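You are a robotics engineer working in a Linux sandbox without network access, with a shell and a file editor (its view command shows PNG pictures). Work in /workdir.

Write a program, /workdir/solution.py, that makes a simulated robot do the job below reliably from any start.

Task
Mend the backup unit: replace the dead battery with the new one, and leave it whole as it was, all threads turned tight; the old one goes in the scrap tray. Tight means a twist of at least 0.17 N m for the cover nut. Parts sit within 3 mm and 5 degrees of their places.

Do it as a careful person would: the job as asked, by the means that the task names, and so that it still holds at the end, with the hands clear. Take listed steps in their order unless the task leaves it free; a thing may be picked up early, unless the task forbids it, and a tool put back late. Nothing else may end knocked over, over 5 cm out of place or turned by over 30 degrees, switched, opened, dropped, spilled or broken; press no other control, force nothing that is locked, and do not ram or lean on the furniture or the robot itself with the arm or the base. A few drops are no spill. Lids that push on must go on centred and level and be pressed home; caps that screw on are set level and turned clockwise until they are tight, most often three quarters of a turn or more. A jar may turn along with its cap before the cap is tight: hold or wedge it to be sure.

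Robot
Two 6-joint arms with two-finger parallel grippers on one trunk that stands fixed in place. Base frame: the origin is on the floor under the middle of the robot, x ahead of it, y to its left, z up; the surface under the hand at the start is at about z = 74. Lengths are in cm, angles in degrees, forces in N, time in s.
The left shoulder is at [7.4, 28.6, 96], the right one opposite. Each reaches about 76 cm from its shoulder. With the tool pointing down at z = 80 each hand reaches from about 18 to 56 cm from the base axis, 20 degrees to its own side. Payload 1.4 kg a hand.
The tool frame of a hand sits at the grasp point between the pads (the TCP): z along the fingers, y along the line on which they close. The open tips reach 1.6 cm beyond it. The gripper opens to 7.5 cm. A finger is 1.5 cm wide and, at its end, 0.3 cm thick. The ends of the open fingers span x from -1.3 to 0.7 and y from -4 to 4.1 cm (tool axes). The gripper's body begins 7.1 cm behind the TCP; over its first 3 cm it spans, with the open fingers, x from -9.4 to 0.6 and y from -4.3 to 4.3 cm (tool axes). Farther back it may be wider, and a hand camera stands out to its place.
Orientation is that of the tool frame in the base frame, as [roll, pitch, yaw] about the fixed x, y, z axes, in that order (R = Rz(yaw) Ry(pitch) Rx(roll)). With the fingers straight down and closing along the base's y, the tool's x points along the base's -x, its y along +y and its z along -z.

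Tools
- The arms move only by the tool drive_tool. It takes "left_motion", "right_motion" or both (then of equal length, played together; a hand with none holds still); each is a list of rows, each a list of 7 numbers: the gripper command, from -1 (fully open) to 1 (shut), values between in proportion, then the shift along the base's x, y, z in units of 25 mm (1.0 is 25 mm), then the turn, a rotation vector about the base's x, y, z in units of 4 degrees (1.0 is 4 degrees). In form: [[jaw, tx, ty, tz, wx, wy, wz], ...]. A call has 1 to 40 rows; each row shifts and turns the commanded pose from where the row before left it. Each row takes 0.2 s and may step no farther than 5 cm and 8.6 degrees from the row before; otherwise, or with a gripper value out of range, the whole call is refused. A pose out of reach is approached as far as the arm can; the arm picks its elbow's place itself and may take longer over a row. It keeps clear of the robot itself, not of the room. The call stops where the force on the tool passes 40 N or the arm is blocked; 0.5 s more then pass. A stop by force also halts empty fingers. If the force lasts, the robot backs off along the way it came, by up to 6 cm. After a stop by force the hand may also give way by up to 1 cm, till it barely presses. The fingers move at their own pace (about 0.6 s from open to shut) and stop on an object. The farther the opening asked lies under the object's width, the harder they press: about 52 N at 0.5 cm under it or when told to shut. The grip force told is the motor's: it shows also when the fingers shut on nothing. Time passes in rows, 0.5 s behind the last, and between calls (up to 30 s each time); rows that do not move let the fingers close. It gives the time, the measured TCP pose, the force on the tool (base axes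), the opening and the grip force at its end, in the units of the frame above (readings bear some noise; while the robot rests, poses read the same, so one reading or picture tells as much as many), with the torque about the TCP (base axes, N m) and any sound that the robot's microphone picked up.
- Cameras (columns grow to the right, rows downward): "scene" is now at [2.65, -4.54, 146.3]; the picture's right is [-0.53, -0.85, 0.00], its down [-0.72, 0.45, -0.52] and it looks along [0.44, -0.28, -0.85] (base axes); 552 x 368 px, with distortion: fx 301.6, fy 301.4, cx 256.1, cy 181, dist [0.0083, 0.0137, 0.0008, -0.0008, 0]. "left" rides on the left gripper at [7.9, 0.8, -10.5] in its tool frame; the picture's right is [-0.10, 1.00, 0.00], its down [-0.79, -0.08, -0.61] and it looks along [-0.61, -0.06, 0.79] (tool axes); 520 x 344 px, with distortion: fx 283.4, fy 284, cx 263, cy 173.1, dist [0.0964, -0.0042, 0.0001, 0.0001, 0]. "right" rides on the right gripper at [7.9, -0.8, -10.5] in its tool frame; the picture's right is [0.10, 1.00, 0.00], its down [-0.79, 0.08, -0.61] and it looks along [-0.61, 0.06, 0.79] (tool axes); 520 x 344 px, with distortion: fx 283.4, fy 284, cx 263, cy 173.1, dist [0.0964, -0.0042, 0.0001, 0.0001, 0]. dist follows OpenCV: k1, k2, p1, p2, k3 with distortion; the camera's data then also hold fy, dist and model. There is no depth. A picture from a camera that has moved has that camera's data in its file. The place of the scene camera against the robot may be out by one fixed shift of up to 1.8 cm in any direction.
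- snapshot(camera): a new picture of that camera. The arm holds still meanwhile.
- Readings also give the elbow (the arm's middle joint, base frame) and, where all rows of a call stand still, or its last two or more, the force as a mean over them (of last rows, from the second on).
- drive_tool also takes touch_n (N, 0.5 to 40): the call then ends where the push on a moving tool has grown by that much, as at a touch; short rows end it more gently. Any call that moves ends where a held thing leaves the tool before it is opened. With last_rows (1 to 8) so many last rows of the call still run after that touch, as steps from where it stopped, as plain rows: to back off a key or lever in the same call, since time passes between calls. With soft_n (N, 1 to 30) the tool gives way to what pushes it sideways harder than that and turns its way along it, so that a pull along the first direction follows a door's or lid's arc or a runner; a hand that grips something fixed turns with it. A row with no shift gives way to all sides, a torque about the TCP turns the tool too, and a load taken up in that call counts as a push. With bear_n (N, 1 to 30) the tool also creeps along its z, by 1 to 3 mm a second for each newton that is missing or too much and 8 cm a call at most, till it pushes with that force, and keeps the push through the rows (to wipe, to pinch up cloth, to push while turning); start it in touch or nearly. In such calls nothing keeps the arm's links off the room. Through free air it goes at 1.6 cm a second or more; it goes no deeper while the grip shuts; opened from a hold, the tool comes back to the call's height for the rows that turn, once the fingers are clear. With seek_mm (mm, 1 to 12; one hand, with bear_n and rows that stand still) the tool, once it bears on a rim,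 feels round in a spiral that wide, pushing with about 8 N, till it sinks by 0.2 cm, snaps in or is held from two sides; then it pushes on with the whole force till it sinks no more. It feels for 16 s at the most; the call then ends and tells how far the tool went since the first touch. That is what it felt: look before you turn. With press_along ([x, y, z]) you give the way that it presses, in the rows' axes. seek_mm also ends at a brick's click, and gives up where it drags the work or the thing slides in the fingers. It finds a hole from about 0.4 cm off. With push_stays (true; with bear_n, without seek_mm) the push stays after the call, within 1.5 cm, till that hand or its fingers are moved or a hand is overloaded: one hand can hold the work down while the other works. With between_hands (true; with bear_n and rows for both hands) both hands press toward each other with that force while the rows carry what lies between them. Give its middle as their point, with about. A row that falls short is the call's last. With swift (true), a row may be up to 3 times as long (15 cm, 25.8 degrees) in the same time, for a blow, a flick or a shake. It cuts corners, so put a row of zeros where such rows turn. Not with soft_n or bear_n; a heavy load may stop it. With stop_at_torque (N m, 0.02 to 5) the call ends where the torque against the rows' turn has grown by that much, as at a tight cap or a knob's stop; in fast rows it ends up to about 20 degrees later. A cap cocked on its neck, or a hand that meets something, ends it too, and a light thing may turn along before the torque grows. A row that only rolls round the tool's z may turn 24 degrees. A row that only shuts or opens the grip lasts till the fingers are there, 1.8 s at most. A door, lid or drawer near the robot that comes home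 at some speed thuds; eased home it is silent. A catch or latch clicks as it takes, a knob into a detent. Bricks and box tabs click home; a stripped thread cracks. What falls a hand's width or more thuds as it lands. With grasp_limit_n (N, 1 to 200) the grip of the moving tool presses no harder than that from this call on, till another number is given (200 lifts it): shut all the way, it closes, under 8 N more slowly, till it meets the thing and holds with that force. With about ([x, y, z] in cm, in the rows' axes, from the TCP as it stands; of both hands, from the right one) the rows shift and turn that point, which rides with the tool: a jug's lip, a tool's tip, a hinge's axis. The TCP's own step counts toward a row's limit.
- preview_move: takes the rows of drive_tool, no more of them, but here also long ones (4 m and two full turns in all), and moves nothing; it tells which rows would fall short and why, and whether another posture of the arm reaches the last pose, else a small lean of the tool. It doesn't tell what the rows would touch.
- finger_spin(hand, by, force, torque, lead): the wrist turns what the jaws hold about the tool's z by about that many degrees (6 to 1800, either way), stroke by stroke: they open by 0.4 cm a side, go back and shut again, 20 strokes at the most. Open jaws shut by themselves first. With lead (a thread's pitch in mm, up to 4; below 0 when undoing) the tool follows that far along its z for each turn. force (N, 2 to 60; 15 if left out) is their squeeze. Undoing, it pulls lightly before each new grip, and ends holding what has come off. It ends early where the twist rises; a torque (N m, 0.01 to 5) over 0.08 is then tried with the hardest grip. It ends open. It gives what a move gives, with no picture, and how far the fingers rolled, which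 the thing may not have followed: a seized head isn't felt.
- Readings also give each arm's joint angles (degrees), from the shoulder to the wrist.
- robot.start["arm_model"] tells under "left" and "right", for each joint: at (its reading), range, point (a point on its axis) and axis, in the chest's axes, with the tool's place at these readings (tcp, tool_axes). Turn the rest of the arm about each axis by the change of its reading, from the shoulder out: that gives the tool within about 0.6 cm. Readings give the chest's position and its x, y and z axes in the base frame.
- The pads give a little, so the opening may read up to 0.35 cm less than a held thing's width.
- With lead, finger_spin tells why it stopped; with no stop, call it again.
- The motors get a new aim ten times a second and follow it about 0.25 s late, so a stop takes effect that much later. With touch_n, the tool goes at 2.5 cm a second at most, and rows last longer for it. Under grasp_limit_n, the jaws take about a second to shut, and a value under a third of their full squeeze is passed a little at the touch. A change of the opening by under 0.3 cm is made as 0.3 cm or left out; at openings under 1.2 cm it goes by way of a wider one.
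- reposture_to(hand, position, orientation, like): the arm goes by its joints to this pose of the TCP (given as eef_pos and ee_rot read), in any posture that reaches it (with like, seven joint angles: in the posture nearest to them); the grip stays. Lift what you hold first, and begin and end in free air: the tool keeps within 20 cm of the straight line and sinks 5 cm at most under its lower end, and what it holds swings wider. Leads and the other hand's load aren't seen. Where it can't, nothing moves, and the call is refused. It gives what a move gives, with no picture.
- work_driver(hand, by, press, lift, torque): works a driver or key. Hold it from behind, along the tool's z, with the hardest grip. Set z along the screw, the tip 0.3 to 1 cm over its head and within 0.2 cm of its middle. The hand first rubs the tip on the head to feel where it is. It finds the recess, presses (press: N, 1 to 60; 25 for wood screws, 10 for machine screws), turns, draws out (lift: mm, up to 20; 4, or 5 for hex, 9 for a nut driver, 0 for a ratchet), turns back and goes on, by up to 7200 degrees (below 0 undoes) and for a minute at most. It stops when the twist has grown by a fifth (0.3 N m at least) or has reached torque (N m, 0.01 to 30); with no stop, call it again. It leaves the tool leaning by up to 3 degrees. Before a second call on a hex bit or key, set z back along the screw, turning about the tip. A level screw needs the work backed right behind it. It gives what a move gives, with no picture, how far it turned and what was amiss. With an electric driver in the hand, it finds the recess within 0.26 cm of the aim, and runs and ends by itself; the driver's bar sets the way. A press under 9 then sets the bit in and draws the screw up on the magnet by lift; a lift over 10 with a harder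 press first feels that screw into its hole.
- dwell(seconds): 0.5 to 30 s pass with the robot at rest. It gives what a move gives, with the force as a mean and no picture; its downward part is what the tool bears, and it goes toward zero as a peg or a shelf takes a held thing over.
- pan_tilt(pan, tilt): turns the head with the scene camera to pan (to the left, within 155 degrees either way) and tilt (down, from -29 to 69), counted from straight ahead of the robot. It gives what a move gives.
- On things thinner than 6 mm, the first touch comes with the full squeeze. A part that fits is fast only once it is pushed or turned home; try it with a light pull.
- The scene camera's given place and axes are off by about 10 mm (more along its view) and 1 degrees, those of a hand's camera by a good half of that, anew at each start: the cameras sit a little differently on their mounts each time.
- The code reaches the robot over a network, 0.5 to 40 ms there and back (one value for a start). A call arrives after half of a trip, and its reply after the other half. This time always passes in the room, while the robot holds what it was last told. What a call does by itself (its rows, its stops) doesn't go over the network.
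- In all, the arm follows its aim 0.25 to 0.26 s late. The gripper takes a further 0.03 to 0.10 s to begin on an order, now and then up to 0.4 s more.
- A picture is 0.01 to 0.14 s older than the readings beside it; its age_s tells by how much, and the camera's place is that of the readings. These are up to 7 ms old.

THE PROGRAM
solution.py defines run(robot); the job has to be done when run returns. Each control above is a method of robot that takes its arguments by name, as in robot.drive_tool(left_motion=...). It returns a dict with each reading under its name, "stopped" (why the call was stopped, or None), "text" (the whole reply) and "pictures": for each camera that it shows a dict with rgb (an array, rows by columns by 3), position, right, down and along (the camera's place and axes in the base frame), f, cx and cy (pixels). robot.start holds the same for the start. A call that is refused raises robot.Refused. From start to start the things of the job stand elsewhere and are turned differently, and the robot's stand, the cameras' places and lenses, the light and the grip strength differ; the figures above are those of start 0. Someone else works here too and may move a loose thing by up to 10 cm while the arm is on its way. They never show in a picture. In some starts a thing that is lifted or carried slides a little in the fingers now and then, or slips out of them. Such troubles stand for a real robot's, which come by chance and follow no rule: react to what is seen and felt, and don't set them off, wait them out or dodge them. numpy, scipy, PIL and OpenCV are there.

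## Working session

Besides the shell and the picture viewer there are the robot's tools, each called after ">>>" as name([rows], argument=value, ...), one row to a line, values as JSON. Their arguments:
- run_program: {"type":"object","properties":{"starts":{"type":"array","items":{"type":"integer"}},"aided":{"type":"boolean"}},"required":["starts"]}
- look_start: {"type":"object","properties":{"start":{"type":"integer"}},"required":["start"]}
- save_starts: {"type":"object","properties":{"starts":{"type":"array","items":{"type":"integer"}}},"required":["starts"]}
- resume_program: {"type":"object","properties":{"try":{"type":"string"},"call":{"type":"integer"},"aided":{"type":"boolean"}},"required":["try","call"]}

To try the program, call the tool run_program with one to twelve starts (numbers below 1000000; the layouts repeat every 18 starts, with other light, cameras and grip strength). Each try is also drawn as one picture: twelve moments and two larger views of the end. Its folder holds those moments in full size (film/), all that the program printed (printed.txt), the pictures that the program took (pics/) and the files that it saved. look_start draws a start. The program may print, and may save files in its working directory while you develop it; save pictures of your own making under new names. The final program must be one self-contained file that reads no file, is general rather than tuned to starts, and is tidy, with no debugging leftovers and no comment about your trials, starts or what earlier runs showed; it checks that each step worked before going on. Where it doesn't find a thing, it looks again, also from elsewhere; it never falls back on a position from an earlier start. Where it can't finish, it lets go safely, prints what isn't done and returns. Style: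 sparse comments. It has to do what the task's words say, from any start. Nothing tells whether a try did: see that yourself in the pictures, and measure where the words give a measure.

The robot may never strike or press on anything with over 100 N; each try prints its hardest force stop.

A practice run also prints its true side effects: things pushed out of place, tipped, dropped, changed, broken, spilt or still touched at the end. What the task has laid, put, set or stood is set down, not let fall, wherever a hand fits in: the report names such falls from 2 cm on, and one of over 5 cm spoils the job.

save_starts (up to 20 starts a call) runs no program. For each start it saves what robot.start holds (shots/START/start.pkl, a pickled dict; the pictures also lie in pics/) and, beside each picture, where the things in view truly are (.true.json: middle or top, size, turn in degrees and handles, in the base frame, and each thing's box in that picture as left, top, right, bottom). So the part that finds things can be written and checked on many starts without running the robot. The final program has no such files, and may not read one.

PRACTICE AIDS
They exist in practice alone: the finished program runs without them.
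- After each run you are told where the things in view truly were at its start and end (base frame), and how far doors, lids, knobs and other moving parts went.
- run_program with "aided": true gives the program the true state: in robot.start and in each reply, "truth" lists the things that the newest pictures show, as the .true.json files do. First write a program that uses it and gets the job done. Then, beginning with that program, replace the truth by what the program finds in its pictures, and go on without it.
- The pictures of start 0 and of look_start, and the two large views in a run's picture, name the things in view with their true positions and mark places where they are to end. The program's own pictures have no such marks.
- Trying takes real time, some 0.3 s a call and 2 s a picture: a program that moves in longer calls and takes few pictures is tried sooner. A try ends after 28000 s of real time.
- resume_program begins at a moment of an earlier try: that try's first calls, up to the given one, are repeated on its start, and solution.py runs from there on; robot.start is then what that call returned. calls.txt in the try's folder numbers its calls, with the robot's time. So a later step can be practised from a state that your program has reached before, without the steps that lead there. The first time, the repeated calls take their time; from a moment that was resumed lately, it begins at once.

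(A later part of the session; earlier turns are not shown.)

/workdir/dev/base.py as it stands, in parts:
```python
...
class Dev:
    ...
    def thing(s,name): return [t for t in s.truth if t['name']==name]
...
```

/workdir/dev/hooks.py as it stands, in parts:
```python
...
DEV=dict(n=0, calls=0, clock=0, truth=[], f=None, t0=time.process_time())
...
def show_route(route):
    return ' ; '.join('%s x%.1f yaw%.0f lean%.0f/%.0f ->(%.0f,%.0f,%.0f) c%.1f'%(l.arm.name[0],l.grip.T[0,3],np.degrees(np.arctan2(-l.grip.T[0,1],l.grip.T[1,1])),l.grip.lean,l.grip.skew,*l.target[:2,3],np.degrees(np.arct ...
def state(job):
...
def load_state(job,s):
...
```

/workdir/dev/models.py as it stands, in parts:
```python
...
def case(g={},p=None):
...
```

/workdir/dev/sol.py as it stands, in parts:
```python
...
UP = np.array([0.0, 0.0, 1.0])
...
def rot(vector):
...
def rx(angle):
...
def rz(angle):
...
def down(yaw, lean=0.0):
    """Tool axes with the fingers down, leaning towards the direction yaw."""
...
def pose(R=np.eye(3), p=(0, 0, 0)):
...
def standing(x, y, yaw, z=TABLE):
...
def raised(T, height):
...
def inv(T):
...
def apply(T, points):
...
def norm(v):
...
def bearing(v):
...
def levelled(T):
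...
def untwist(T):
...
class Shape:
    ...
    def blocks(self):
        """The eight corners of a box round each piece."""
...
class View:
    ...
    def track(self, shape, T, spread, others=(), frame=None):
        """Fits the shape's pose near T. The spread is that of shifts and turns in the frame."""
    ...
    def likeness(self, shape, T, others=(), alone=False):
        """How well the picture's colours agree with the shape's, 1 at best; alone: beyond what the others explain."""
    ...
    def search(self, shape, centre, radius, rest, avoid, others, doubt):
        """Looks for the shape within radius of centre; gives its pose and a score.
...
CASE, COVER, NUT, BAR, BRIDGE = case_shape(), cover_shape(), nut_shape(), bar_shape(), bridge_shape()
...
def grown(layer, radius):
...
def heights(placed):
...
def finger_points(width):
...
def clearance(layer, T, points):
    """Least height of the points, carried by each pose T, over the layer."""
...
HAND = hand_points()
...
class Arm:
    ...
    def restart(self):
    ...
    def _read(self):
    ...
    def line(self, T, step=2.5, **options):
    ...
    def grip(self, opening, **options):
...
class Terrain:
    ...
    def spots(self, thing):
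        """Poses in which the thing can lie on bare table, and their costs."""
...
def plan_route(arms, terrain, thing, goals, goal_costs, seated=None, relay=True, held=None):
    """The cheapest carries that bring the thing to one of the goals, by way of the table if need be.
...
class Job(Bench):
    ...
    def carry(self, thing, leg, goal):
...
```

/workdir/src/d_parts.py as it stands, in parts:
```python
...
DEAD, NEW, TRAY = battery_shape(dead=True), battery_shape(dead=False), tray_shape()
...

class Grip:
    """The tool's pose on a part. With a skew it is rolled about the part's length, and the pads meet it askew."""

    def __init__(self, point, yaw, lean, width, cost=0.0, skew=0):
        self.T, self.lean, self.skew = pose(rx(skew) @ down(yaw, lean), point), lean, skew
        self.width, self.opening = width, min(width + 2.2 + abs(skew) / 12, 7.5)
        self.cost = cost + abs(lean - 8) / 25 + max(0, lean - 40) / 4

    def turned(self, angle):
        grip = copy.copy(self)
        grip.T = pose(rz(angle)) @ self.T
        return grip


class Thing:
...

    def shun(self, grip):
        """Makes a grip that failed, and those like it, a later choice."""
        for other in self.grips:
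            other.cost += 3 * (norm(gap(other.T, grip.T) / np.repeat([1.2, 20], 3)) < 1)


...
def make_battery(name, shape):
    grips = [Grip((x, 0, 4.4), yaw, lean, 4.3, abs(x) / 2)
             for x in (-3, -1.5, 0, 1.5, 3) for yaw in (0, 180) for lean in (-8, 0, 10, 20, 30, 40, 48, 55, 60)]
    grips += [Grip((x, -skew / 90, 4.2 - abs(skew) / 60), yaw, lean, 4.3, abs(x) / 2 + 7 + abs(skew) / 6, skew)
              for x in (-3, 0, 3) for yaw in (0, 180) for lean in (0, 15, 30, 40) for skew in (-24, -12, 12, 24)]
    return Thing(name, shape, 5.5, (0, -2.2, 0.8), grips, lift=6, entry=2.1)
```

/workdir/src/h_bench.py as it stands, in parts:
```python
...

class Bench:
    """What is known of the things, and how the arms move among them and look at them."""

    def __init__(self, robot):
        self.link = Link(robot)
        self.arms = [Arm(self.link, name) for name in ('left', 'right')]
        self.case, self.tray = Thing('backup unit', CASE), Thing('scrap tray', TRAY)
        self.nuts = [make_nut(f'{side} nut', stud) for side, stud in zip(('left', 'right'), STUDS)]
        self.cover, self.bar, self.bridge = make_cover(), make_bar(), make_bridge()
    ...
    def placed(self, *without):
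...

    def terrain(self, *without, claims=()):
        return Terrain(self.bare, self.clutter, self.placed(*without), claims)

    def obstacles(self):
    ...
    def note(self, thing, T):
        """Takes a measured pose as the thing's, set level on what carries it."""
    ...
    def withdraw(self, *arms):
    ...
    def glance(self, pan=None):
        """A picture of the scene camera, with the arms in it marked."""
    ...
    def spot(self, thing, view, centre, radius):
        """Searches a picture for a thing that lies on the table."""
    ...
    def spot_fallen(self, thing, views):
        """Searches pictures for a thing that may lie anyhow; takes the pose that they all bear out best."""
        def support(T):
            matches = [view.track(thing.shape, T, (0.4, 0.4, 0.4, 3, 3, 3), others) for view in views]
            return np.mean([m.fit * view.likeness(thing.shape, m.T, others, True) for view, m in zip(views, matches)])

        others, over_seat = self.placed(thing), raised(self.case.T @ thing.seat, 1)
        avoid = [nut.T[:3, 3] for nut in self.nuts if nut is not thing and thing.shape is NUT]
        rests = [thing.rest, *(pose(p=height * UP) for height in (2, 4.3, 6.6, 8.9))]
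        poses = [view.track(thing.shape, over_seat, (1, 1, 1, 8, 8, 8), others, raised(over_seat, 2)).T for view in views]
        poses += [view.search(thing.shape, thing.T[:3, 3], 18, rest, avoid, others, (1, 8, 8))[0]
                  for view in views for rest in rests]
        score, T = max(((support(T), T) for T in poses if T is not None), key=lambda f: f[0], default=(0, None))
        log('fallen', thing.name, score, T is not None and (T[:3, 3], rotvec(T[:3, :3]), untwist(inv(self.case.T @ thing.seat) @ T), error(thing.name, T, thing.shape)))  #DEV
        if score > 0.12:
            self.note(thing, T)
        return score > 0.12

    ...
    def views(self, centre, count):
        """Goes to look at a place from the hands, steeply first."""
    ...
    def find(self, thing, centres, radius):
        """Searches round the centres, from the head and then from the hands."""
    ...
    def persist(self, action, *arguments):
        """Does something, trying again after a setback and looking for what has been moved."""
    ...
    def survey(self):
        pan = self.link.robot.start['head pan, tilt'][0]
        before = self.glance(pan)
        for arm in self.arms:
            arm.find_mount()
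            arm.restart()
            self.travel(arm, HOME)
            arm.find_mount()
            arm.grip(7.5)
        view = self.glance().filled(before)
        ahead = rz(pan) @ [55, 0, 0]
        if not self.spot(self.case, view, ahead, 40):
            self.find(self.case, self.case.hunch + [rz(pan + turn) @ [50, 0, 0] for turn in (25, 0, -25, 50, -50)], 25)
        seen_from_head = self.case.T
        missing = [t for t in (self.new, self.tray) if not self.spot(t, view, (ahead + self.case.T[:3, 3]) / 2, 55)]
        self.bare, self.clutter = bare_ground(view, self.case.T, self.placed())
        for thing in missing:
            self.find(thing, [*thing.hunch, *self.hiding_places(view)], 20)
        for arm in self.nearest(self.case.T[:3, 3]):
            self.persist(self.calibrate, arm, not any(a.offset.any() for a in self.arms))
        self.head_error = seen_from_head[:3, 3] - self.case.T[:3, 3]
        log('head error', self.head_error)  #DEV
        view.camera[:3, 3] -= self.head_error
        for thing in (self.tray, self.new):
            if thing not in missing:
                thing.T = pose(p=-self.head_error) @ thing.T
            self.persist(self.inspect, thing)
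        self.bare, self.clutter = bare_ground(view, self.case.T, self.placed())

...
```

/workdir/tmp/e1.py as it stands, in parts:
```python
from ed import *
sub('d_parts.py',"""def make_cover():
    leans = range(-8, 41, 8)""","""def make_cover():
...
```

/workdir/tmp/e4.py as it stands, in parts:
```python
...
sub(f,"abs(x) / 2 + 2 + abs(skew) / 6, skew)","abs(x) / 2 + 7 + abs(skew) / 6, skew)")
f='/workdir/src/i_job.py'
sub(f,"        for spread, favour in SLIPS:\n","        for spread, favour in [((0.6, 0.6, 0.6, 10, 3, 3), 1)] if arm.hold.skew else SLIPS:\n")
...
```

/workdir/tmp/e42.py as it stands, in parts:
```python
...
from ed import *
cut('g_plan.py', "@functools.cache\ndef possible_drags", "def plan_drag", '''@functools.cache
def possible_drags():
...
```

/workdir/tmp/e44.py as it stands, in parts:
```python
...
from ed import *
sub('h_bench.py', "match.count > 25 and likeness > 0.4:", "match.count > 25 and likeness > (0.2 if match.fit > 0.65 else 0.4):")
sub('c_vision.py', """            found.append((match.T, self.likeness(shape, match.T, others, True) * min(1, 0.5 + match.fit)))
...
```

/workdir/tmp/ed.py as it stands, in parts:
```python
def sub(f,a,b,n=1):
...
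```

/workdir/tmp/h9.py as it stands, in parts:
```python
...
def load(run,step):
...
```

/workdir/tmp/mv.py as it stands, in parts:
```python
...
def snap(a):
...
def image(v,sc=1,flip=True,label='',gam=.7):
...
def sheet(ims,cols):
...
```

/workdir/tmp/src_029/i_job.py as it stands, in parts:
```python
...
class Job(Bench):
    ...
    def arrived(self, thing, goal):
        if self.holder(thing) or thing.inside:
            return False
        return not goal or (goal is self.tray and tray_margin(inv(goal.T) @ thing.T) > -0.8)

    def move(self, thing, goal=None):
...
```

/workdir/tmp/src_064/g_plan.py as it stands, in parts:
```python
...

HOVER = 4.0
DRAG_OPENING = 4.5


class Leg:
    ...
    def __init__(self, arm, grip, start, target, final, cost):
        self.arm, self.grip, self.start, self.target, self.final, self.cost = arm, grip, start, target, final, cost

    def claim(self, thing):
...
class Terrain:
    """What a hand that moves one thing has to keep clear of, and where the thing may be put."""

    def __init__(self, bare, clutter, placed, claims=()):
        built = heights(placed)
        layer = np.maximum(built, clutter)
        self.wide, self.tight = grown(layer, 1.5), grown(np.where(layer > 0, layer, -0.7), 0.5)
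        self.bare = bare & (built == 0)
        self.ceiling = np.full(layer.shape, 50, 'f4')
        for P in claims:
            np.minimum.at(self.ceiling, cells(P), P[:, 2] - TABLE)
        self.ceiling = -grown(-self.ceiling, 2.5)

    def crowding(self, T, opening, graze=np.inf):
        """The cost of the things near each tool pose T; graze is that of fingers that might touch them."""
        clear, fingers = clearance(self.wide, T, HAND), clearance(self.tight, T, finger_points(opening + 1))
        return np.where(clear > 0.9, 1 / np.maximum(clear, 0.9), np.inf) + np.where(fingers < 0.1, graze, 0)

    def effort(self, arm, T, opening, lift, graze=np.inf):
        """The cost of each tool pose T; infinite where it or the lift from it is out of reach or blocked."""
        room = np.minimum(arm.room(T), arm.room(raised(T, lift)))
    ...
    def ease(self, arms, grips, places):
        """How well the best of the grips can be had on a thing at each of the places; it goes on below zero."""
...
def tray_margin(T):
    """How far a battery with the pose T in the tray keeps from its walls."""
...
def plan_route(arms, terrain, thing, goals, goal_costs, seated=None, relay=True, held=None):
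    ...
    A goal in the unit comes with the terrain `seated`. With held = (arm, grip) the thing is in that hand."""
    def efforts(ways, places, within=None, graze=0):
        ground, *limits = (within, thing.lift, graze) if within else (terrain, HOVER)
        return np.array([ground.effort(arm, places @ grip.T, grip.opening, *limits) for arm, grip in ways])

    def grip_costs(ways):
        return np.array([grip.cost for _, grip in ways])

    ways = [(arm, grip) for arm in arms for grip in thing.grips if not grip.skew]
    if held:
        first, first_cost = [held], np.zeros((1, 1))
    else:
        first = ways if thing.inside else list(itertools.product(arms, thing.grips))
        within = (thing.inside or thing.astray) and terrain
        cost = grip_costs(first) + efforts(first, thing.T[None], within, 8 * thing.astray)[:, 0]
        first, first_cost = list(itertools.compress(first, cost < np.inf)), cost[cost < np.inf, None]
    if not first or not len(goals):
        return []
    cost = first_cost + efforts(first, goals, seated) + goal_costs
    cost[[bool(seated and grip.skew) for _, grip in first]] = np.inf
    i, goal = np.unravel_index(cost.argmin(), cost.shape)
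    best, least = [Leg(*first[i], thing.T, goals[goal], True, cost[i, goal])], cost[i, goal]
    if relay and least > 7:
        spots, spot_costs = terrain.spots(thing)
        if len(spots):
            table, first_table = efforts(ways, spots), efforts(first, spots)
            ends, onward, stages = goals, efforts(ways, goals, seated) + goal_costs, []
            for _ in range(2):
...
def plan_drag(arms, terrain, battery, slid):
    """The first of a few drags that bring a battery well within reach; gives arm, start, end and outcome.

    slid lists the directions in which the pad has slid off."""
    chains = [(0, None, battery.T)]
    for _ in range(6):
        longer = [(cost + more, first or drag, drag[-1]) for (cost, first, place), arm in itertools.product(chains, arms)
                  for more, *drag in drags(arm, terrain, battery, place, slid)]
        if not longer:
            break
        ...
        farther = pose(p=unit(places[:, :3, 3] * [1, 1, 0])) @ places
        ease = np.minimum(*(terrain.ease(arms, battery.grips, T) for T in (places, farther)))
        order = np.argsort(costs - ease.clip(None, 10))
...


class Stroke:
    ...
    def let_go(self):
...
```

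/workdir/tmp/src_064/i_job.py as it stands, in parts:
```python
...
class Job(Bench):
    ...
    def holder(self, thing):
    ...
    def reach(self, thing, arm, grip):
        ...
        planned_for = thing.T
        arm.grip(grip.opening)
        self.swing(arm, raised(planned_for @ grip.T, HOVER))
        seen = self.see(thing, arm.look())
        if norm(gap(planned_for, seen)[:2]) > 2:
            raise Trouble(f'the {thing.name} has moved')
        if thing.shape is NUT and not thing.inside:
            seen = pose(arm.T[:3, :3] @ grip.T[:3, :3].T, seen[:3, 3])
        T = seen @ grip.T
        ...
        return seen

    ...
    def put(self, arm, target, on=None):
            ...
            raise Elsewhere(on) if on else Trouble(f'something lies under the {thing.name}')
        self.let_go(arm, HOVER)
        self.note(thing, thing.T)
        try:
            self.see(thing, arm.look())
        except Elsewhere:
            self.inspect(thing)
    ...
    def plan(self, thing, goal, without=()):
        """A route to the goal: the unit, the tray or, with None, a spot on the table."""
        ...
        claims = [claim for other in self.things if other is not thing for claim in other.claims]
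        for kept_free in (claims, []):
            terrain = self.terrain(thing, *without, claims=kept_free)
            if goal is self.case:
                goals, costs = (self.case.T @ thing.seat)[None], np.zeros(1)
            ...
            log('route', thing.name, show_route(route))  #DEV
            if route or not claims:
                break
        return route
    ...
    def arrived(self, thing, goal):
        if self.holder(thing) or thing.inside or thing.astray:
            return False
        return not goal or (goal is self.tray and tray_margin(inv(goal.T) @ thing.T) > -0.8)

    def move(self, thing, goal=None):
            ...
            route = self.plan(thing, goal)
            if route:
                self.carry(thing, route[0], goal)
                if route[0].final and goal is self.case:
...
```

View /workdir/tmp/a.png

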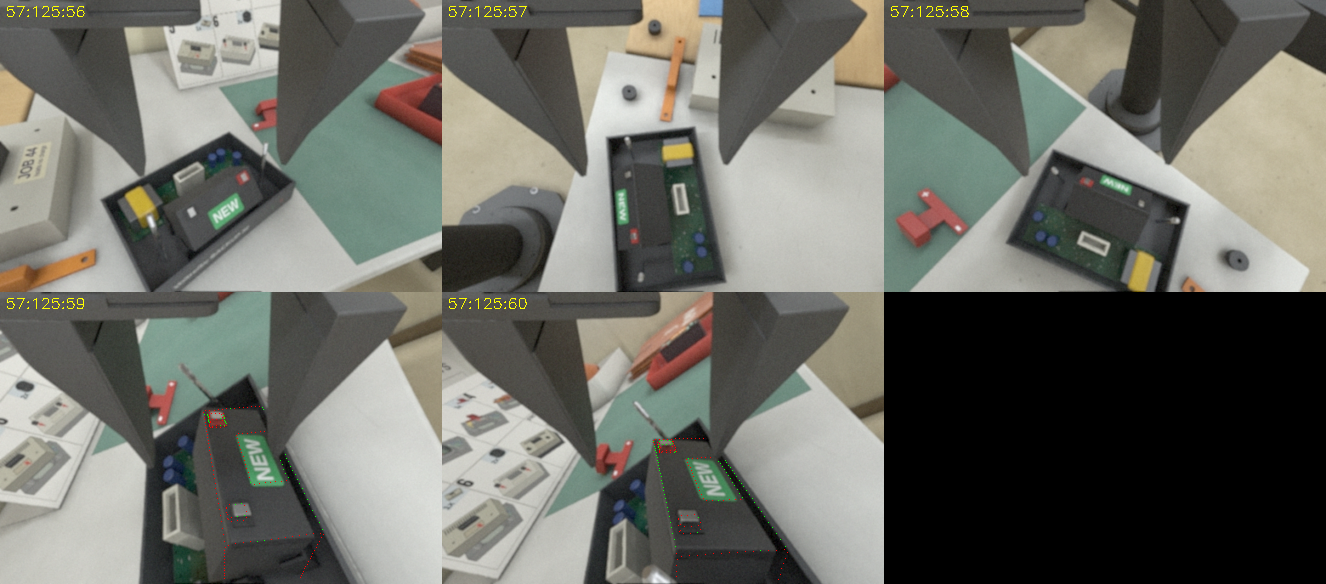

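```bash
cd /workdir; cat > tmp/e3.py <<'EOF'
from ed import *
sub('d_parts.py','''class Grip:
    """The tool's pose on a part. With a skew it is rolled about the part's length, and the pads meet it askew."""

    def __init__(self, point, yaw, lean, width, cost=0.0, skew=0):
        self.T, self.lean, self.skew = pose(rx(skew) @ down(yaw, lean), point), lean, skew
        self.width, self.opening = width, min(width + 2.2 + abs(skew) / 12, 7.5)
        self.cost = cost + abs(lean - 8) / 25 + max(0, lean - 40) / 4
''','''def rolled(angle):
    """A battery's pose over the table when it is rolled about its length."""
    T = pose(rx(angle)) @ pose(p=(0, 0, -2.6))
    return raised(T, -apply(T, NEW.blocks()[0])[:, 2].min())


class Grip:
    """The tool's pose on a part. With a skew it is turned about the part's length, and the pads meet it askew.

    With a roll it is for a battery that lies rolled so far; that is put down tipped, to settle on its next face."""

    def __init__(self, point, yaw, lean, width, cost=0.0, skew=0, roll=0):
        self.T = inv(rolled(roll)) @ pose(rx(skew) @ down(yaw, lean), point)
        self.lean, self.skew, self.roll = lean, skew, roll
        self.up, self.tipped = rx(roll)[2], rolled(roll - 62 * np.sign(roll))
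        self.width, self.opening = width, min(width + (1.6 if roll else 2.2) + abs(skew) / 12, 7.5)
        self.cost = cost + abs(lean - 8) / 25 + max(0, lean - 40) / 4
''')
sub('d_parts.py','''    def shun(self, grip):''','''    def upper_grips(self):
        """The grips that suit the face that it lies on."""
        return [grip for grip in self.grips if self.T[2, :3] @ grip.up > 0.6]

    def shun(self, grip):''')
sub('d_parts.py','''    grips = [Grip((x, 0, 4.4), yaw, lean, 4.3, abs(x) / 2)
             for x in (-3, -1.5, 0, 1.5, 3) for yaw in (0, 180) for lean in (-8, 0, 10, 20, 30, 40, 48, 55, 60)]
''','''    grips = [Grip((x, 0, z), yaw, lean, width, abs(x) / 2, roll=roll)
             for roll, z, width in ((0, 4.4, 4.3), (-90, 3.7, 5.3), (90, 3.7, 5.3), (180, 4.4, 4.3))
             for x in (-3, -1.5, 0, 1.5, 3) for yaw in (0, 180) for lean in (-8, 0, 10, 20, 30, 40, 48, 55, 60)]
''')
sub('g_plan.py','''        self.arm, self.grip, self.start, self.target, self.final, self.cost = arm, grip, start, target, final, cost
''','''        self.arm, self.grip, self.start, self.target = arm, grip, start, target @ grip.tipped
        self.final, self.cost = final, cost
''')
sub('g_plan.py','''    def __init__(self, bare, clutter, placed, claims=()):
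        built = heights(placed)
        layer = np.maximum(built, clutter)
        self.wide, self.tight = grown(layer, 1.5), grown(np.where(layer > 0, layer, -0.7), 0.5)
''','''    def __init__(self, bare, clutter, placed, claims=(), berth=BERTH):
        built = heights(placed)
        layer = np.maximum(built, clutter)
        self.wider, self.wide = grown(layer, 3) + 1.5, grown(layer, berth) + 0.6 * berth
        self.tight = grown(np.where(layer > 0, layer, -0.7), 0.5)
''')
sub('g_plan.py','''        clear, fingers = clearance(self.wide, T, HAND), clearance(self.tight, T, finger_points(opening + 1))
        return np.where(clear > 0.9, 1 / np.maximum(clear, 0.9), np.inf) + np.where(fingers < 0.1, graze, 0)
''','''        clear, fingers = clearance(self.wide, T, HAND), clearance(self.tight, T, finger_points(opening + 1))
        cost = np.where(clear > 0, 1 / (np.abs(clear) + 0.9), np.inf) + np.where(fingers < 0.1, graze, 0)
        cost[cost < np.inf] += 2 * (clearance(self.wider, T[cost < np.inf], HAND) < 0)
        return cost
''')
sub('g_plan.py','''HOVER = 4.0
''','''HOVER = 4.0
BERTH, NARROW_BERTH = 1.5, 0.5
''')
sub('g_plan.py','''    def efforts(ways, places, within=None, graze=0):
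        ground, *limits = (within, thing.lift, graze) if within else (terrain, HOVER)
        return np.array([ground.effort(arm, places @ grip.T, grip.opening, *limits) for arm, grip in ways])

    def grip_costs(ways):
        return np.array([grip.cost for _, grip in ways])

    ways = [(arm, grip) for arm in arms for grip in thing.grips if not grip.skew]
    if held:
        first, first_cost = [held], np.zeros((1, 1))
    else:
        first = ways if thing.inside else list(itertools.product(arms, thing.grips))
        within = (thing.inside or thing.astray) and terrain
        cost = grip_costs(first) + efforts(first, thing.T[None], within, 8 * thing.astray)[:, 0]
        first, first_cost''','''    def efforts(ways, places, within=None):
        ground, *limits = (within, thing.lift, 0) if within else (terrain, HOVER)
        return np.array([ground.effort(arm, places @ (grip.tipped @ grip.T), grip.opening, *limits) for arm, grip in ways])

    def grip_costs(ways):
        return np.array([grip.cost for _, grip in ways])

    ways = [(arm, grip) for arm in arms for grip in thing.grips if not grip.skew and not grip.roll]
    if held:
        first, first_cost = [held], np.zeros((1, 1))
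    else:
        first = ways if thing.inside else list(itertools.product(arms, thing.upper_grips()))
        limits = (thing.lift, 8 * thing.astray) if thing.inside or thing.astray else (HOVER,)
        cost = np.array([g.cost + terrain.effort(arm, thing.T[None] @ g.T, g.opening, *limits)[0] for arm, g in first])
        first, first_cost''')
sub('g_plan.py',"cost[[bool(seated and grip.skew) for _, grip in first]] = np.inf","cost[[bool(seated and (grip.skew or grip.roll)) for _, grip in first]] = np.inf")
sub('g_plan.py',"terrain.ease(arms, battery.grips, T)","terrain.ease(arms, battery.upper_grips(), T)")
sub('h_bench.py','''    def terrain(self, *without, claims=()):
        return Terrain(self.bare, self.clutter, self.placed(*without), claims)
''','''    def terrain(self, *without, claims=(), berth=BERTH):
        return Terrain(self.bare, self.clutter, self.placed(*without), claims, berth)
''')
sub('h_bench.py','''        rests = [thing.rest, *(pose(p=height * UP) for height in (2, 4.3, 6.6, 8.9))]
        poses = [view.track(thing.shape, over_seat, (1, 1, 1, 8, 8, 8), others, raised(over_seat, 2)).T for view in views]
''','''        rests, jammed = [thing.rest, *(pose(p=height * UP) for height in (2, 4.3, 6.6, 8.9))], [over_seat]
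        if thing in (self.dead, self.new):
            rests += [raised(rolled(roll), height) for roll in (-90, 90, 180) for height in (0, 3)]
            jammed += [raised(over_seat, -0.7) @ rolled(roll) for roll in (-45, 45)]
        poses = [view.track(thing.shape, T, (1, 1, 1, 8, 8, 8), others, T @ pose(p=2 * UP)).T for view in views for T in jammed]
''')
sub('h_bench.py','''        if not self.spot(self.case, view, ahead, 40):
            self.find(self.case, self.case.hunch + [rz(pan + turn) @ [50, 0, 0] for turn in (25, 0, -25, 50, -50)], 25)
''','''        if not self.spot(self.case, view, ahead, 40):
            self.find(self.case, self.case.hunch + [rz(pan + turn) @ [50, 0, 0] for turn in (25, 0, -25, 50, -50)], 25)
            self.withdraw(*self.arms)
            view = self.glance(bearing(self.case.T[:3, 3]))
''')
sub('i_job.py','''        arm.grip(grip.opening)
        arm.line(raised(arm.T, height), step=1)

    def put(''','''        arm.grip(grip.opening)
        if grip.roll:  # the lower finger lies under it
            arm.line(pose(p=4.5 * thing.T[:3, :3] @ grip.up) @ arm.T, step=0.6, free=False)
            thing.astray = True
        arm.line(raised(arm.T, height), step=1)

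    def put(''')
sub('i_job.py','''        self.let_go(arm, HOVER)
        self.note(thing, thing.T)
''','''        self.let_go(arm, HOVER)
        if thing.astray:
            return self.find(thing, [thing.T[:3, 3]], 15)
        self.note(thing, thing.T)
''')
sub('i_job.py','''        for kept_free in (claims, []):
            terrain = self.terrain(thing, *without, claims=kept_free)
''','''        for kept_free, berth in [(claims, BERTH)] * bool(claims) + [([], BERTH), ([], NARROW_BERTH)]:
            terrain = self.terrain(thing, *without, claims=kept_free, berth=berth)
''')
sub('i_job.py',"            if route or not claims:\n","            if route:\n")
sub('i_job.py','''        if self.holder(thing) or thing.inside or thing.astray:
            return False
        return not goal or (goal is self.tray and tray_margin(inv(goal.T) @ thing.T) > -0.8)
''','''        if self.holder(thing) or thing.inside:
            return False
        return tray_margin(inv(goal.T) @ thing.T) > -0.8 if goal is self.tray else not (goal or thing.astray)
''')
sub('g_plan.py','''    for _ in range(6):
        longer =''','''    for _ in range(6 if battery.T[2, 2] > 0.9 else 0):
        longer =''')
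EOF
cd tmp; python e3.py; cd ..; python build.py; sed -i "s/lean%.0f\/%.0f ->/lean%.0f\/%.0f ->/; s/l.grip.lean,l.grip.skew,/l.grip.lean,l.grip.skew+l.grip.roll,/" dev/hooks.py; cd tmp; cat > h13.py <<'EOF'
from g1 import *
import hooks, sol
from h9 import load
sol.log=lambda *a:print(*[('%.2f'%x if isinstance(x,(float,np.floating)) else x) for x in a])
for run,st,snaps,centre in (('066_start160',160,(17,18,19),None),('057_start125',125,(56,57,58),None)):
    j=load(run,1 if st==160 else 8); views=[snap(f'{int(run[:3])}:{st}:{i}') for i in snaps]; DEV['truth']=views[1].e['truth']
    sol.keep_track=lambda *a:None
    j.new.astray=True
    j.new.T=standing(55.5,-4,-145) if st==160 else levelled(j.case.T@j.new.seat)
    t=time.time(); j.spot_fallen(j.new,views); print('t',time.time()-t, j.new.astray)
    t=time.time(); j.plan(j.new,j.case); print('t',time.time()-t)
EOF
python h13.py
```

```text
2122 lines
fallen new battery 0.44 (array([56.2 , -5.86, 76.11]), array([ -42.54,  103.16, -101.8 ]), array([ 27.09,  28.11,   1.31, -90.99,  10.29, -12.3 ]), array([ 0.03, -0.2 , -0.05,  0.4 ]))
t 75.40177035331726 True
route new battery r x0.0 yaw117 lean40/-90 ->(49,2,-165) c10.4 ; l x0.0 yaw180 lean20/0 ->(47,32,-122) c10.4
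t 3.1767258644104004
fallen new battery 0.25 (array([52.44, 15.02, 76.02]), array([87.64, 13.63, 13.56]), array([ 4.29,  0.69,  1.22, 68.23, 67.76, 69.3 ]), array([ 3.28, -6.65, -2.21, 89.39]))
t 75.28478741645813 True
route new battery l x0.0 yaw-0 lean48/90 ->(50,2,30) c16.6 ; l x0.0 yaw-0 lean20/0 ->(50,19,-72) c16.6
t 1.6165506839752197
```

```bash
cd /workdir/tmp; cat > h14.py <<'EOF'
from g1 import *
import hooks, sol
from h9 import load
j=load('057_start125',8); views=[snap(f'57:125:{i}') for i in (56,57,58)]; DEV['truth']=views[1].e['truth']
thing=j.new; others=j.placed(thing); seat=j.case.T@thing.seat
def support(T):
    ms=[v.track(thing.shape,T,(.4,.4,.4,3,3,3),others) for v in views]
    return np.array([(m.fit,m.count,v.likeness(thing.shape,m.T,others,True),v.likeness(thing.shape,m.T,others)) for v,m in zip(views,ms)]).ravel()
true=standing(50,19,-72,78.3)@pose(rx(47))@pose(p=(0,0,-2.8))
print('true',untwist(inv(seat)@true),support(true))
for v in views:
  for roll in (-45,45):
    T=raised(seat,.3)@rolled(roll); m=v.track(thing.shape,T,(1,1,1,8,8,8),others,T@pose(p=2*UP)); print(roll,m.fit,untwist(inv(seat)@m.T),support(m.T))
F=pose(rot([87.64,13.63,13.56]),[52.44,15.02,76.02]); print('false',support(F))
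ims=[]
for v in views:
    for T in (true,):
        v.marks=[]; v.track(thing.shape,T,(.4,.4,.4,3,3,3),others); ims.append(image(v,1.6)[60:500,100:650])
sheet(ims,3)
EOF
python h14.py
```

```text
true [-0.24  1.65  1.59 47.   -0.03 -0.07] [  0.45 262.     0.13   0.32   0.49 269.     0.42   0.61   0.53 271.     0.46   0.71]
-45 0.2846250999818865 [ -1.6   -2.08   0.18 -49.13  10.07  14.1 ] [  0.3  278.     0.36   0.52   0.16 370.     0.22   0.48   0.11 382.     0.14   0.5 ]
45 0.582142925508852 [-0.86  0.08  1.8  35.24  2.41  0.31] [  0.57 243.     0.26   0.38   0.43 277.     0.42   0.68   0.48 275.     0.44   0.73]
-45 0.15851662486461104 [  0.49  -4.29   1.62 -34.35  -5.15  -0.74] [  0.29 395.    -0.17   0.56   0.2  415.    -0.31   0.43   0.21 417.    -0.18   0.46]
45 0.48032110384784465 [ 0.08  1.63  1.77 46.51 -2.11  0.78] [  0.43 282.     0.13   0.38   0.49 271.     0.42   0.63   0.48 270.     0.45   0.71]
-45 0.1168246813259685 [ -0.07  -1.7    1.44 -43.87  -1.1    0.91] [  0.2  391.     0.25   0.47   0.24 404.     0.11   0.52   0.22 405.     0.08   0.54]
45 0.4891002818269544 [-0.13  1.67  1.8  45.98 -2.12  0.18] [  0.43 293.     0.13   0.39   0.49 269.     0.41   0.61   0.49 271.     0.46   0.71]
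false [  0.64 133.     0.41   0.75   0.4   86.     0.46   0.7    0.61 131.     0.48   0.79]
```

View /workdir/tmp/a.png

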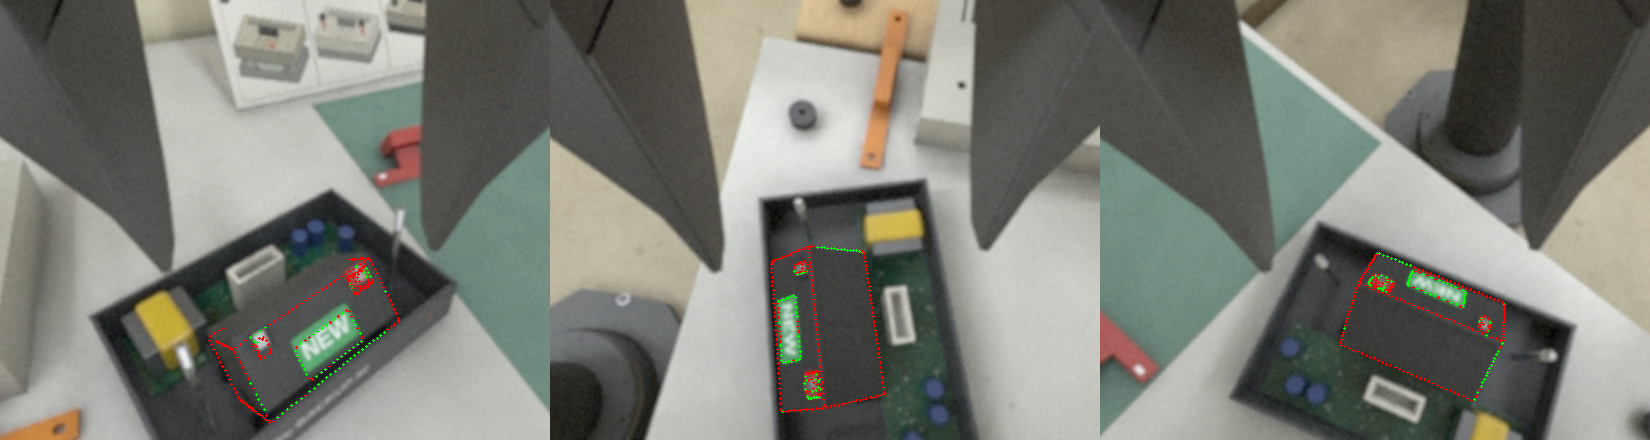

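```bash
cd /workdir; cat tmp/x_prep.py; cat build.py; cat > tmp/e4.py <<'EOF'
from ed import *
sub('h_bench.py','''        def support(T):
            matches = [view.track(thing.shape, T, (0.4, 0.4, 0.4, 3, 3, 3), others) for view in views]
''','''        def support(T):
            low, high = thing.shape.boxes[:1, :6].reshape(2, 3) if thing is not self.cover and thing.shape is not NUT else (0, 0)
            matches = [view.track(thing.shape, T, (0.4, 0.4, 0.4, 3, 3, 3), others) for view in views]
''') if 0 else None
sub('h_bench.py','''        poses += [view.search(thing.shape, thing.T[:3, 3], 18, rest, avoid, others, (1, 8, 8))[0]
                  for view in views for rest in rests]
        score, T = max(((support(T), T) for T in poses if T is not None), key=lambda f: f[0], default=(0, None))
''','''        poses += [view.search(thing.shape, thing.T[:3, 3], 18, rest, avoid, others, (1, 8, 8))[0]
                  for view in views for rest in rests]
        poses = [T for T in poses if T is not None and not (battery and pierced(T, others))]
        score, T = max(((support(T), T) for T in poses), key=lambda f: f[0], default=(0, None))
''')
sub('h_bench.py','''        if thing in (self.dead, self.new):
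            rests +=''','''        battery = thing in (self.dead, self.new)
        if battery:
            rests +=''')
sub('h_bench.py','''class Bench:''','''def pierced(T, placed):
    """Whether other things would run through a battery with the pose T."""
    points = np.vstack([apply(inv(T) @ U, shape.edges[:, :3]) for shape, U in placed])
    return (np.abs(points - [0, 0, 2.6]) < [3.9, 1.2, 1.7]).all(1).sum() > 5


class Bench:''')
EOF
cd tmp; python e4.py; cat > x_tip.py <<'EOF'


def run(robot):
    job = Job(robot)
    s = pickle.load(open('/workdir/runs/066_start160/ck_01.pkl', 'rb'))[4]
    load_state(job, s)
    for arm in job.arms:
        arm._read(); arm.restart()
    job.arms[1].grip(7.5)
    job.new.T, job.new.astray = standing(55.5, -4, -145), True
    job.find(job.new, [job.new.T[:3, 3]], 15)
    job.persist(job.move, job.new)
    log('=== upright', job.new.T[:3, 3], job.new.astray)
    # practice: topple it the other way, then over onto its top
    for roll in (0, 90):
        saved = job.new.grips
        job.new.grips = [copy.copy(g) for g in saved if g.roll == roll and not g.skew]
        for g in job.new.grips:
            g.tipped, g.roll = rolled(roll + 62), roll or 0.01
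        terrain = job.terrain(job.new)
        goals, costs = terrain.spots(job.new)
        costs = costs + norm(goals[:, :2, 3] - [48, 0]) / 3
        leg = plan_route(job.arms, terrain, job.new, goals, costs, None, False)[0]
        log('topple', show_route([leg]))
        job.new.grips = saved
        job.carry(job.new, leg, None)
    log('=== toppled')
    job.persist(job.move, job.new)
    log('=== upright', job.new.T[:3, 3], job.new.astray)
    job.persist(job.prepare)
    job.withdraw(*job.arms)
EOF
cd ..; python build.py tmp/x_tip.py; sed -n 56,60p runs/066_start160/calls.txt | cut -c1-100
```

```text
_steps = Job.steps
Job.steps = lambda self: _steps(self)[:2]
_draw = Job.draw_nearer
def _limited(self):
    self.count = getattr(self, 'count', 0) + 1
    if self.count > 6: raise Stuck('too many drags')
    _draw(self)
Job.draw_nearer = _limited
import glob,sys
final='final' in sys.argv
files=sorted(glob.glob('/workdir/src/[a-y]_*.py'))+[a for a in sys.argv[1:] if a.endswith('.py')]
text=''.join(open(f).read() for f in files)
if final: text=''.join(l for l in text.splitlines(True) if not l.rstrip().endswith('#DEV'))
text=text.rstrip()+'\n'
compile(text,'solution.py','exec')
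open('/workdir/dev/sol.py','w').write(text)
if 'lib' not in sys.argv: open('/workdir/solution.py','w').write(text)
print(len(text.splitlines()),'lines')
2161 lines
56 107.0 s drive_tool
57 107.7 s drive_tool
58 108.8 s drive_tool
59 110.6 s drive_tool
60 110.7 s snapshot
```

>>> resume_program(try="066_start160", call=58, aided=true)

```text
start 160: the program crashed; ended at 233 s after 37 calls; force stops 0; side effects: none; picture: runs/067_start160/film.png
truly, at the start (base frame, cm): backup unit case middle [48.7, 30.8, 78.9], turned -122.0 degrees; new battery middle [63.7, -7.1, 76.8], turned -77.0 degrees; backup unit cover middle [48.7, 30.8, 81.5], turned -122.0 degrees; cover nut middle [49.9, 38.5, 83.6], turned -122.0 degrees; cover nut middle [42.2, 26.4, 83.6], turned -122.0 degrees; scrap tray top [47.1, -17.4, 74.4], turned -99.0 degrees; scrap tray middle [47.1, -17.4, 75.7], turned -99.0 degrees
truly, at the end (base frame, cm): backup unit case middle [48.7, 30.8, 78.9], turned -122.0 degrees; new battery middle [65.6, 14.0, 76.8], turned -60.0 degrees; backup unit cover middle [48.7, 30.8, 81.5], turned -122.0 degrees; cover nut middle [42.2, 26.4, 83.6], turned -122.0 degrees; scrap tray top [46.9, -18.6, 74.4], turned -104.0 degrees; backup unit leaflet middle [84.4, -4.0, 87.3], turned -97.0 degrees; scrap tray middle [46.9, -18.6, 75.7], turned -104.0 degrees; folded orange t-shirt middle [55.7, -47.7, 76.9], turned -89.0 degrees
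Traceback (most recent call last):
  File "solution.py", line 2156, in run
    job.carry(job.new, leg, None)
    ~~~~~~~~~^^^^^^^^^^^^^^^^^^^^
  File "solution.py", line 1907, in carry
    self.take(thing, arm, leg.grip)
    ~~~~~~~~~^^^^^^^^^^^^^^^^^^^^^^
  File "solution.py", line 1739, in take
    seen = self.reach(thing, arm, grip)
  File "solution.py", line 1709, in reach
    raise Trouble(f'the {thing.name} has moved')
<run_path>.Trouble: the new battery has moved
```

```bash
cd /workdir; grep -v -E "snap|travel" runs/067_start160/log.txt | cut -c1-220 | head -50; grep snap runs/067_start160/log.txt | tr '\n' ' '
```

```text
9 120 fallen new battery 0.41 (array([56.36, -5.59, 76.  ]), array([ -41.87,  104.13, -100.6 ]), array([ 26.77,  28.09,   1.2 , -91.72,  11.18, -11.58]), array([ 0.18,  0.08, -0.2 ,  0.3 ]))
9 120 route new battery r x0.0 yaw117 lean30/-90 ->(60,16,-60) c4.7
12 155 see new battery 1 fit 0.81 231 like 0.72 [-0.02 -0.15  0.23 -0.47  0.12 -0.27] err [ 0.14 -0.08  0.05  0.02]
16 159 reach new battery [ 0.15  0.07  0.26  0.04 -0.87 -0.26]
17 160 closed 5.24 [-0.17 -0.05 -0.25  0.05  0.94  0.3 ]
18 163 lift new battery [-0.01  0.19  0.18  0.56 -0.12  0.43] [16.8  5.2 -6.8]
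19 163 gauge new battery fit 0.72 240 in tool [-0.42 -0.09 -0.    1.07 -1.18 -0.22] width 5.24 [159.63 143.48 144.43]
21 169 gauge new battery fit 0.68 239 in tool [ 0.01 -0.01 -0.04  0.58 -0.08 -0.33] width 5.24 [147.11 126.02 126.23]
23 173 put new battery 0.20 [ 0.07  0.1   0.17  0.2  -0.14 -0.17] [-7.2 -3.3  3.3]
34 197 fallen new battery 0.80 (array([60.29, 15.89, 73.89]), array([ -0.05,  -0.18, -60.02]), array([ 6.52, 19.95, -0.91,  0.13, -0.13, 62.26]), array([ 0.48, -0.01, -0.11, -0.02]))
34 197 === upright [60.29 15.89 74.  ] False
34 197 topple l x-3.0 yaw-0 lean20/0 ->(50,0,-90) c8.8
37 232 see new battery 0.40 fit 0.09 245 like -0.20 [ 0.56  0.3  -0.06 -0.07  0.01  0.06] err [-4.75  2.2  -0.06  0.05]
37 232 see new battery 1.50 fit 0.86 153 like 0.89 [ 5.66 -1.94  0.19  0.1  -0.2   0.23] err [ 0.34 -0.06  0.19  0.22]
5 113 snap 0 right 7 116 snap 1 right 9 120 snap 2 right 12 155 snap 3 right 19 163 snap 4 right 21 169 snap 5 right 30 190 snap 6 left 32 193 snap 7 left 34 197 snap 8 left 37 232 snap 9 left 
```

View /workdir/runs/067_start160/film.png

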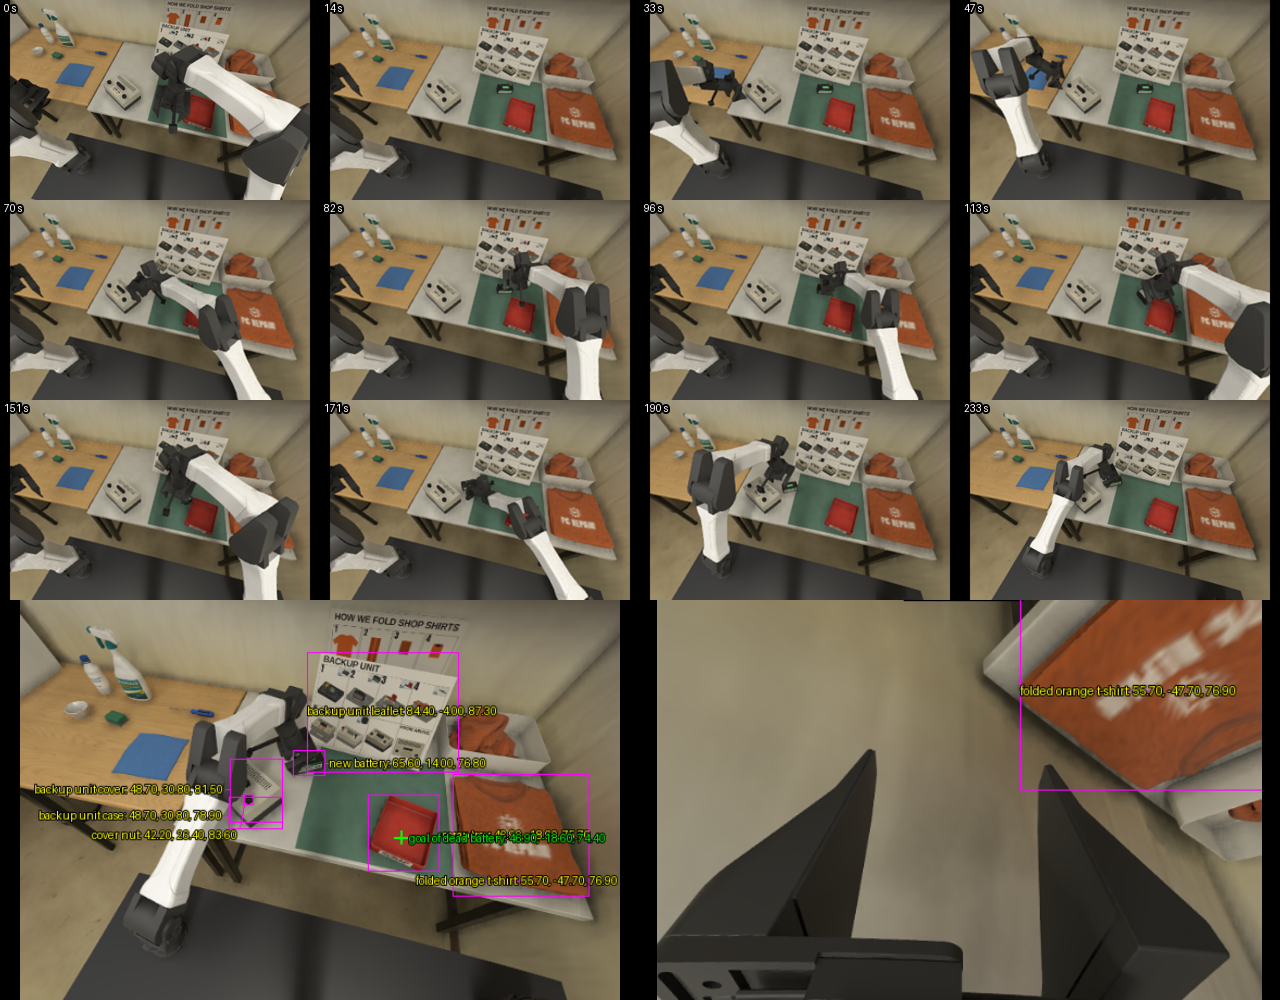

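```bash
cd /workdir; python - <<'EOF'
s=open('tmp/x_tip.py').read()
a=s.index("    for roll in (0, 90):"); b=s.index("    log('=== toppled')")
s=s[:a]+'''    def topple(roll):
        saved = job.new.grips
        job.new.grips = [copy.copy(g) for g in saved if g.roll == roll and not g.skew]
        for g in job.new.grips:
            g.tipped, g.roll = rolled(roll + 62), roll or 0.01
        terrain = job.terrain(job.new)
        goals, costs = terrain.spots(job.new)
        costs = costs + norm(goals[:, :2, 3] - [48, 0]) / 3
        route = plan_route(job.arms, terrain, job.new, goals, costs, None, False)
        log('topple', show_route(route))
        job.new.grips = saved
        job.carry(job.new, route[0], None)
    job.persist(job.prepare)
    for roll in (0, 90):
        try: job.persist(topple, roll)
        except IndexError: pass
'''+s[b:]
open('tmp/x_tip.py','w').write(s)
EOF
python build.py tmp/x_tip.py
```

```text
2165 lines
```

>>> resume_program(try="066_start160", call=58, aided=true)

```text
start 160: the program ran to its end; ended at 558 s after 147 calls; force stops 0; side effects: none; picture: runs/068_start160/film.png
truly, at the start (base frame, cm): backup unit case middle [48.7, 30.8, 78.9], turned -122.0 degrees; new battery middle [63.7, -7.1, 76.8], turned -77.0 degrees; backup unit cover middle [48.7, 30.8, 81.5], turned -122.0 degrees; cover nut middle [49.9, 38.5, 83.6], turned -122.0 degrees; cover nut middle [42.2, 26.4, 83.6], turned -122.0 degrees; scrap tray top [47.1, -17.4, 74.4], turned -99.0 degrees; scrap tray middle [47.1, -17.4, 75.7], turned -99.0 degrees
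truly, at the end (base frame, cm): backup unit case middle [48.7, 30.8, 78.9], turned -122.0 degrees; new battery middle [59.9, 11.5, 76.8], turned 145.0 degrees; backup unit cover middle [48.7, 30.8, 81.5], turned -122.0 degrees; cover nut middle [49.9, 38.5, 83.6], turned -122.0 degrees; cover nut middle [42.2, 26.4, 83.6], turned -122.0 degrees; scrap tray top [46.9, -18.5, 74.4], turned -103.0 degrees
```

```bash
cd /workdir; grep -E "fallen|route|topple|TROUBLE|===|closed|put |STOPPED" runs/068_start160/log.txt | sed -E 's/array//g; s/ +/ /g' | cut -c1-200 | head -50
```

```text
9 120 fallen new battery 0.41 (([56.36, -5.6 , 75.96]), ([ -41.77, 104.43, -100.48]), ([ 26.78, 28.1 , 1.16, -91.9 , 11.38, -11.62]), ([ 0.18, 0.06, -0.25, 0.16]))
9 120 route new battery r x0.0 yaw117 lean30/-90 ->(60,16,-60) c4.7
16 159 closed 5.24 [-0.05 0.01 -0.14 1.05 0.43 0.05]
22 172 put new battery 0.20 [ 0.08 0.08 0.14 -0. -0.2 -0.05] [-10.5 -9.4 4.7]
33 196 fallen new battery 0.80 (([60.37, 16.05, 73.91]), ([ 0.01, -0.25, -59.35]), ([ 6.34, 19.92, -0.89, 0.23, -0.11, 62.93]), ([ 0.46, 0.06, -0.09, 0.65]))
33 196 === upright [60.37 16.05 74. ] False
33 196 route new battery l x-3.0 yaw-0 lean20/0 ->(46,8,60) c13.6 ; l x0.0 yaw180 lean10/0 ->(47,32,-122) c13.6
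36 231 TROUBLE the new battery has moved
36 231 route new battery l x0.0 yaw-0 lean48/0 ->(48,6,45) c15.2 ; l x0.0 yaw180 lean10/0 ->(47,32,-122) c15.2
42 242 closed 4.28 [-0.03 0.11 0.17 -0.4 -0.65 0.03]
48 254 put new battery 0.20 [-0.13 -0.02 0.31 -0. 0.47 -0.06] [-1.7 1.1 4.7]
52 258 route new battery l x0.0 yaw180 lean10/0 ->(47,32,-122) c3.0
52 258 route dead battery l x0.0 yaw180 lean40/0 ->(47,-18,152) c7.6
52 258 route cover l x0.0 yaw180 lean40/0 ->(64,50,180) c5.7
52 258 topple l x0.0 yaw-0 lean10/0 ->(50,-1,-120) c3.8
57 270 closed 4.28 [-0.03 0.04 0.13 -0.19 0.09 0.09]
63 282 put new battery 0.20 [ 0.08 -0.24 0.18 -0.79 -0.56 -0.29] [-3.9 1.7 3.1]
74 307 fallen new battery 0.43 (([48.68, -0.15, 75.93]), ([ 49.83, -93.02, -92.7 ]), ([26.28, 18.69, 1.13, 89.98, -1.07, -0.45]), ([ 0.24, -0.21, -0.17, 0.75]))
74 307 topple l x0.0 yaw117 lean10/90 ->(49,-0,-135) c4.4
81 351 closed 5.18 [-0.05 0.01 -0.1 -0.08 0.07 -0.05]
87 363 put new battery 0.20 [ 0.1 -0.13 0.24 -0.56 -0.31 -0.41] [-3.3 1.7 3.2]
98 385 fallen new battery 0.45 (([46.7 , 1.52, 79.14]), ([ 71.6 , -161.02, -9.64]), ([ 25.93, 16.13, 4.34, 172.19, -14.72, 0.09]), ([ 0.02, -0.18, -0.34, 0.99]))
98 385 === toppled
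98 385 route new battery r x0.0 yaw0 lean20/180 ->(54,6,180) c4.1
107 425 closed 4.28 [-0.1 0.07 -0.05 -0.25 0.32 0.21]
113 435 put new battery 0.20 [ 0.11 0.03 -0.03 0.28 -0.29 0.25] [-6.4 -2.1 2.4]
124 457 fallen new battery 0.55 (([53.98, 3.25, 76.19]), ([ 3.64, 125.6 , 124.54]), ([ 20.58, 21.36, 1.39, 81.13, -47.82, -48.18]), ([ 0.37, -0.16, 0.06, 0.16]))
124 457 route new battery l x0.0 yaw117 lean20/90 ->(61,13,150) c4.3
130 495 closed 5.18 [-0. 0. -0.11 0.23 0.26 0.04]
136 506 put new battery 0.20 [ 0.18 -0.21 0.23 -0.48 -0.65 0.14] [-1.7 0. 2.2]
146 522 fallen new battery 0.72 (([60. , 11.16, 74.31]), ([ 1.06, 2.47, 146.24]), ([ 10.67, 22.22, -0.49, 1.38, -1.77, -91.45]), ([ 0.16, -0.26, 0.31, 1.25]))
146 522 === upright [60. 11.16 74. ] False
146 522 route new battery l x3.0 yaw180 lean20/0 ->(47,32,-122) c4.6
146 522 route dead battery l x0.0 yaw180 lean40/0 ->(47,-18,152) c7.6
146 522 route cover l x0.0 yaw180 lean40/0 ->(64,50,180) c5.7
```

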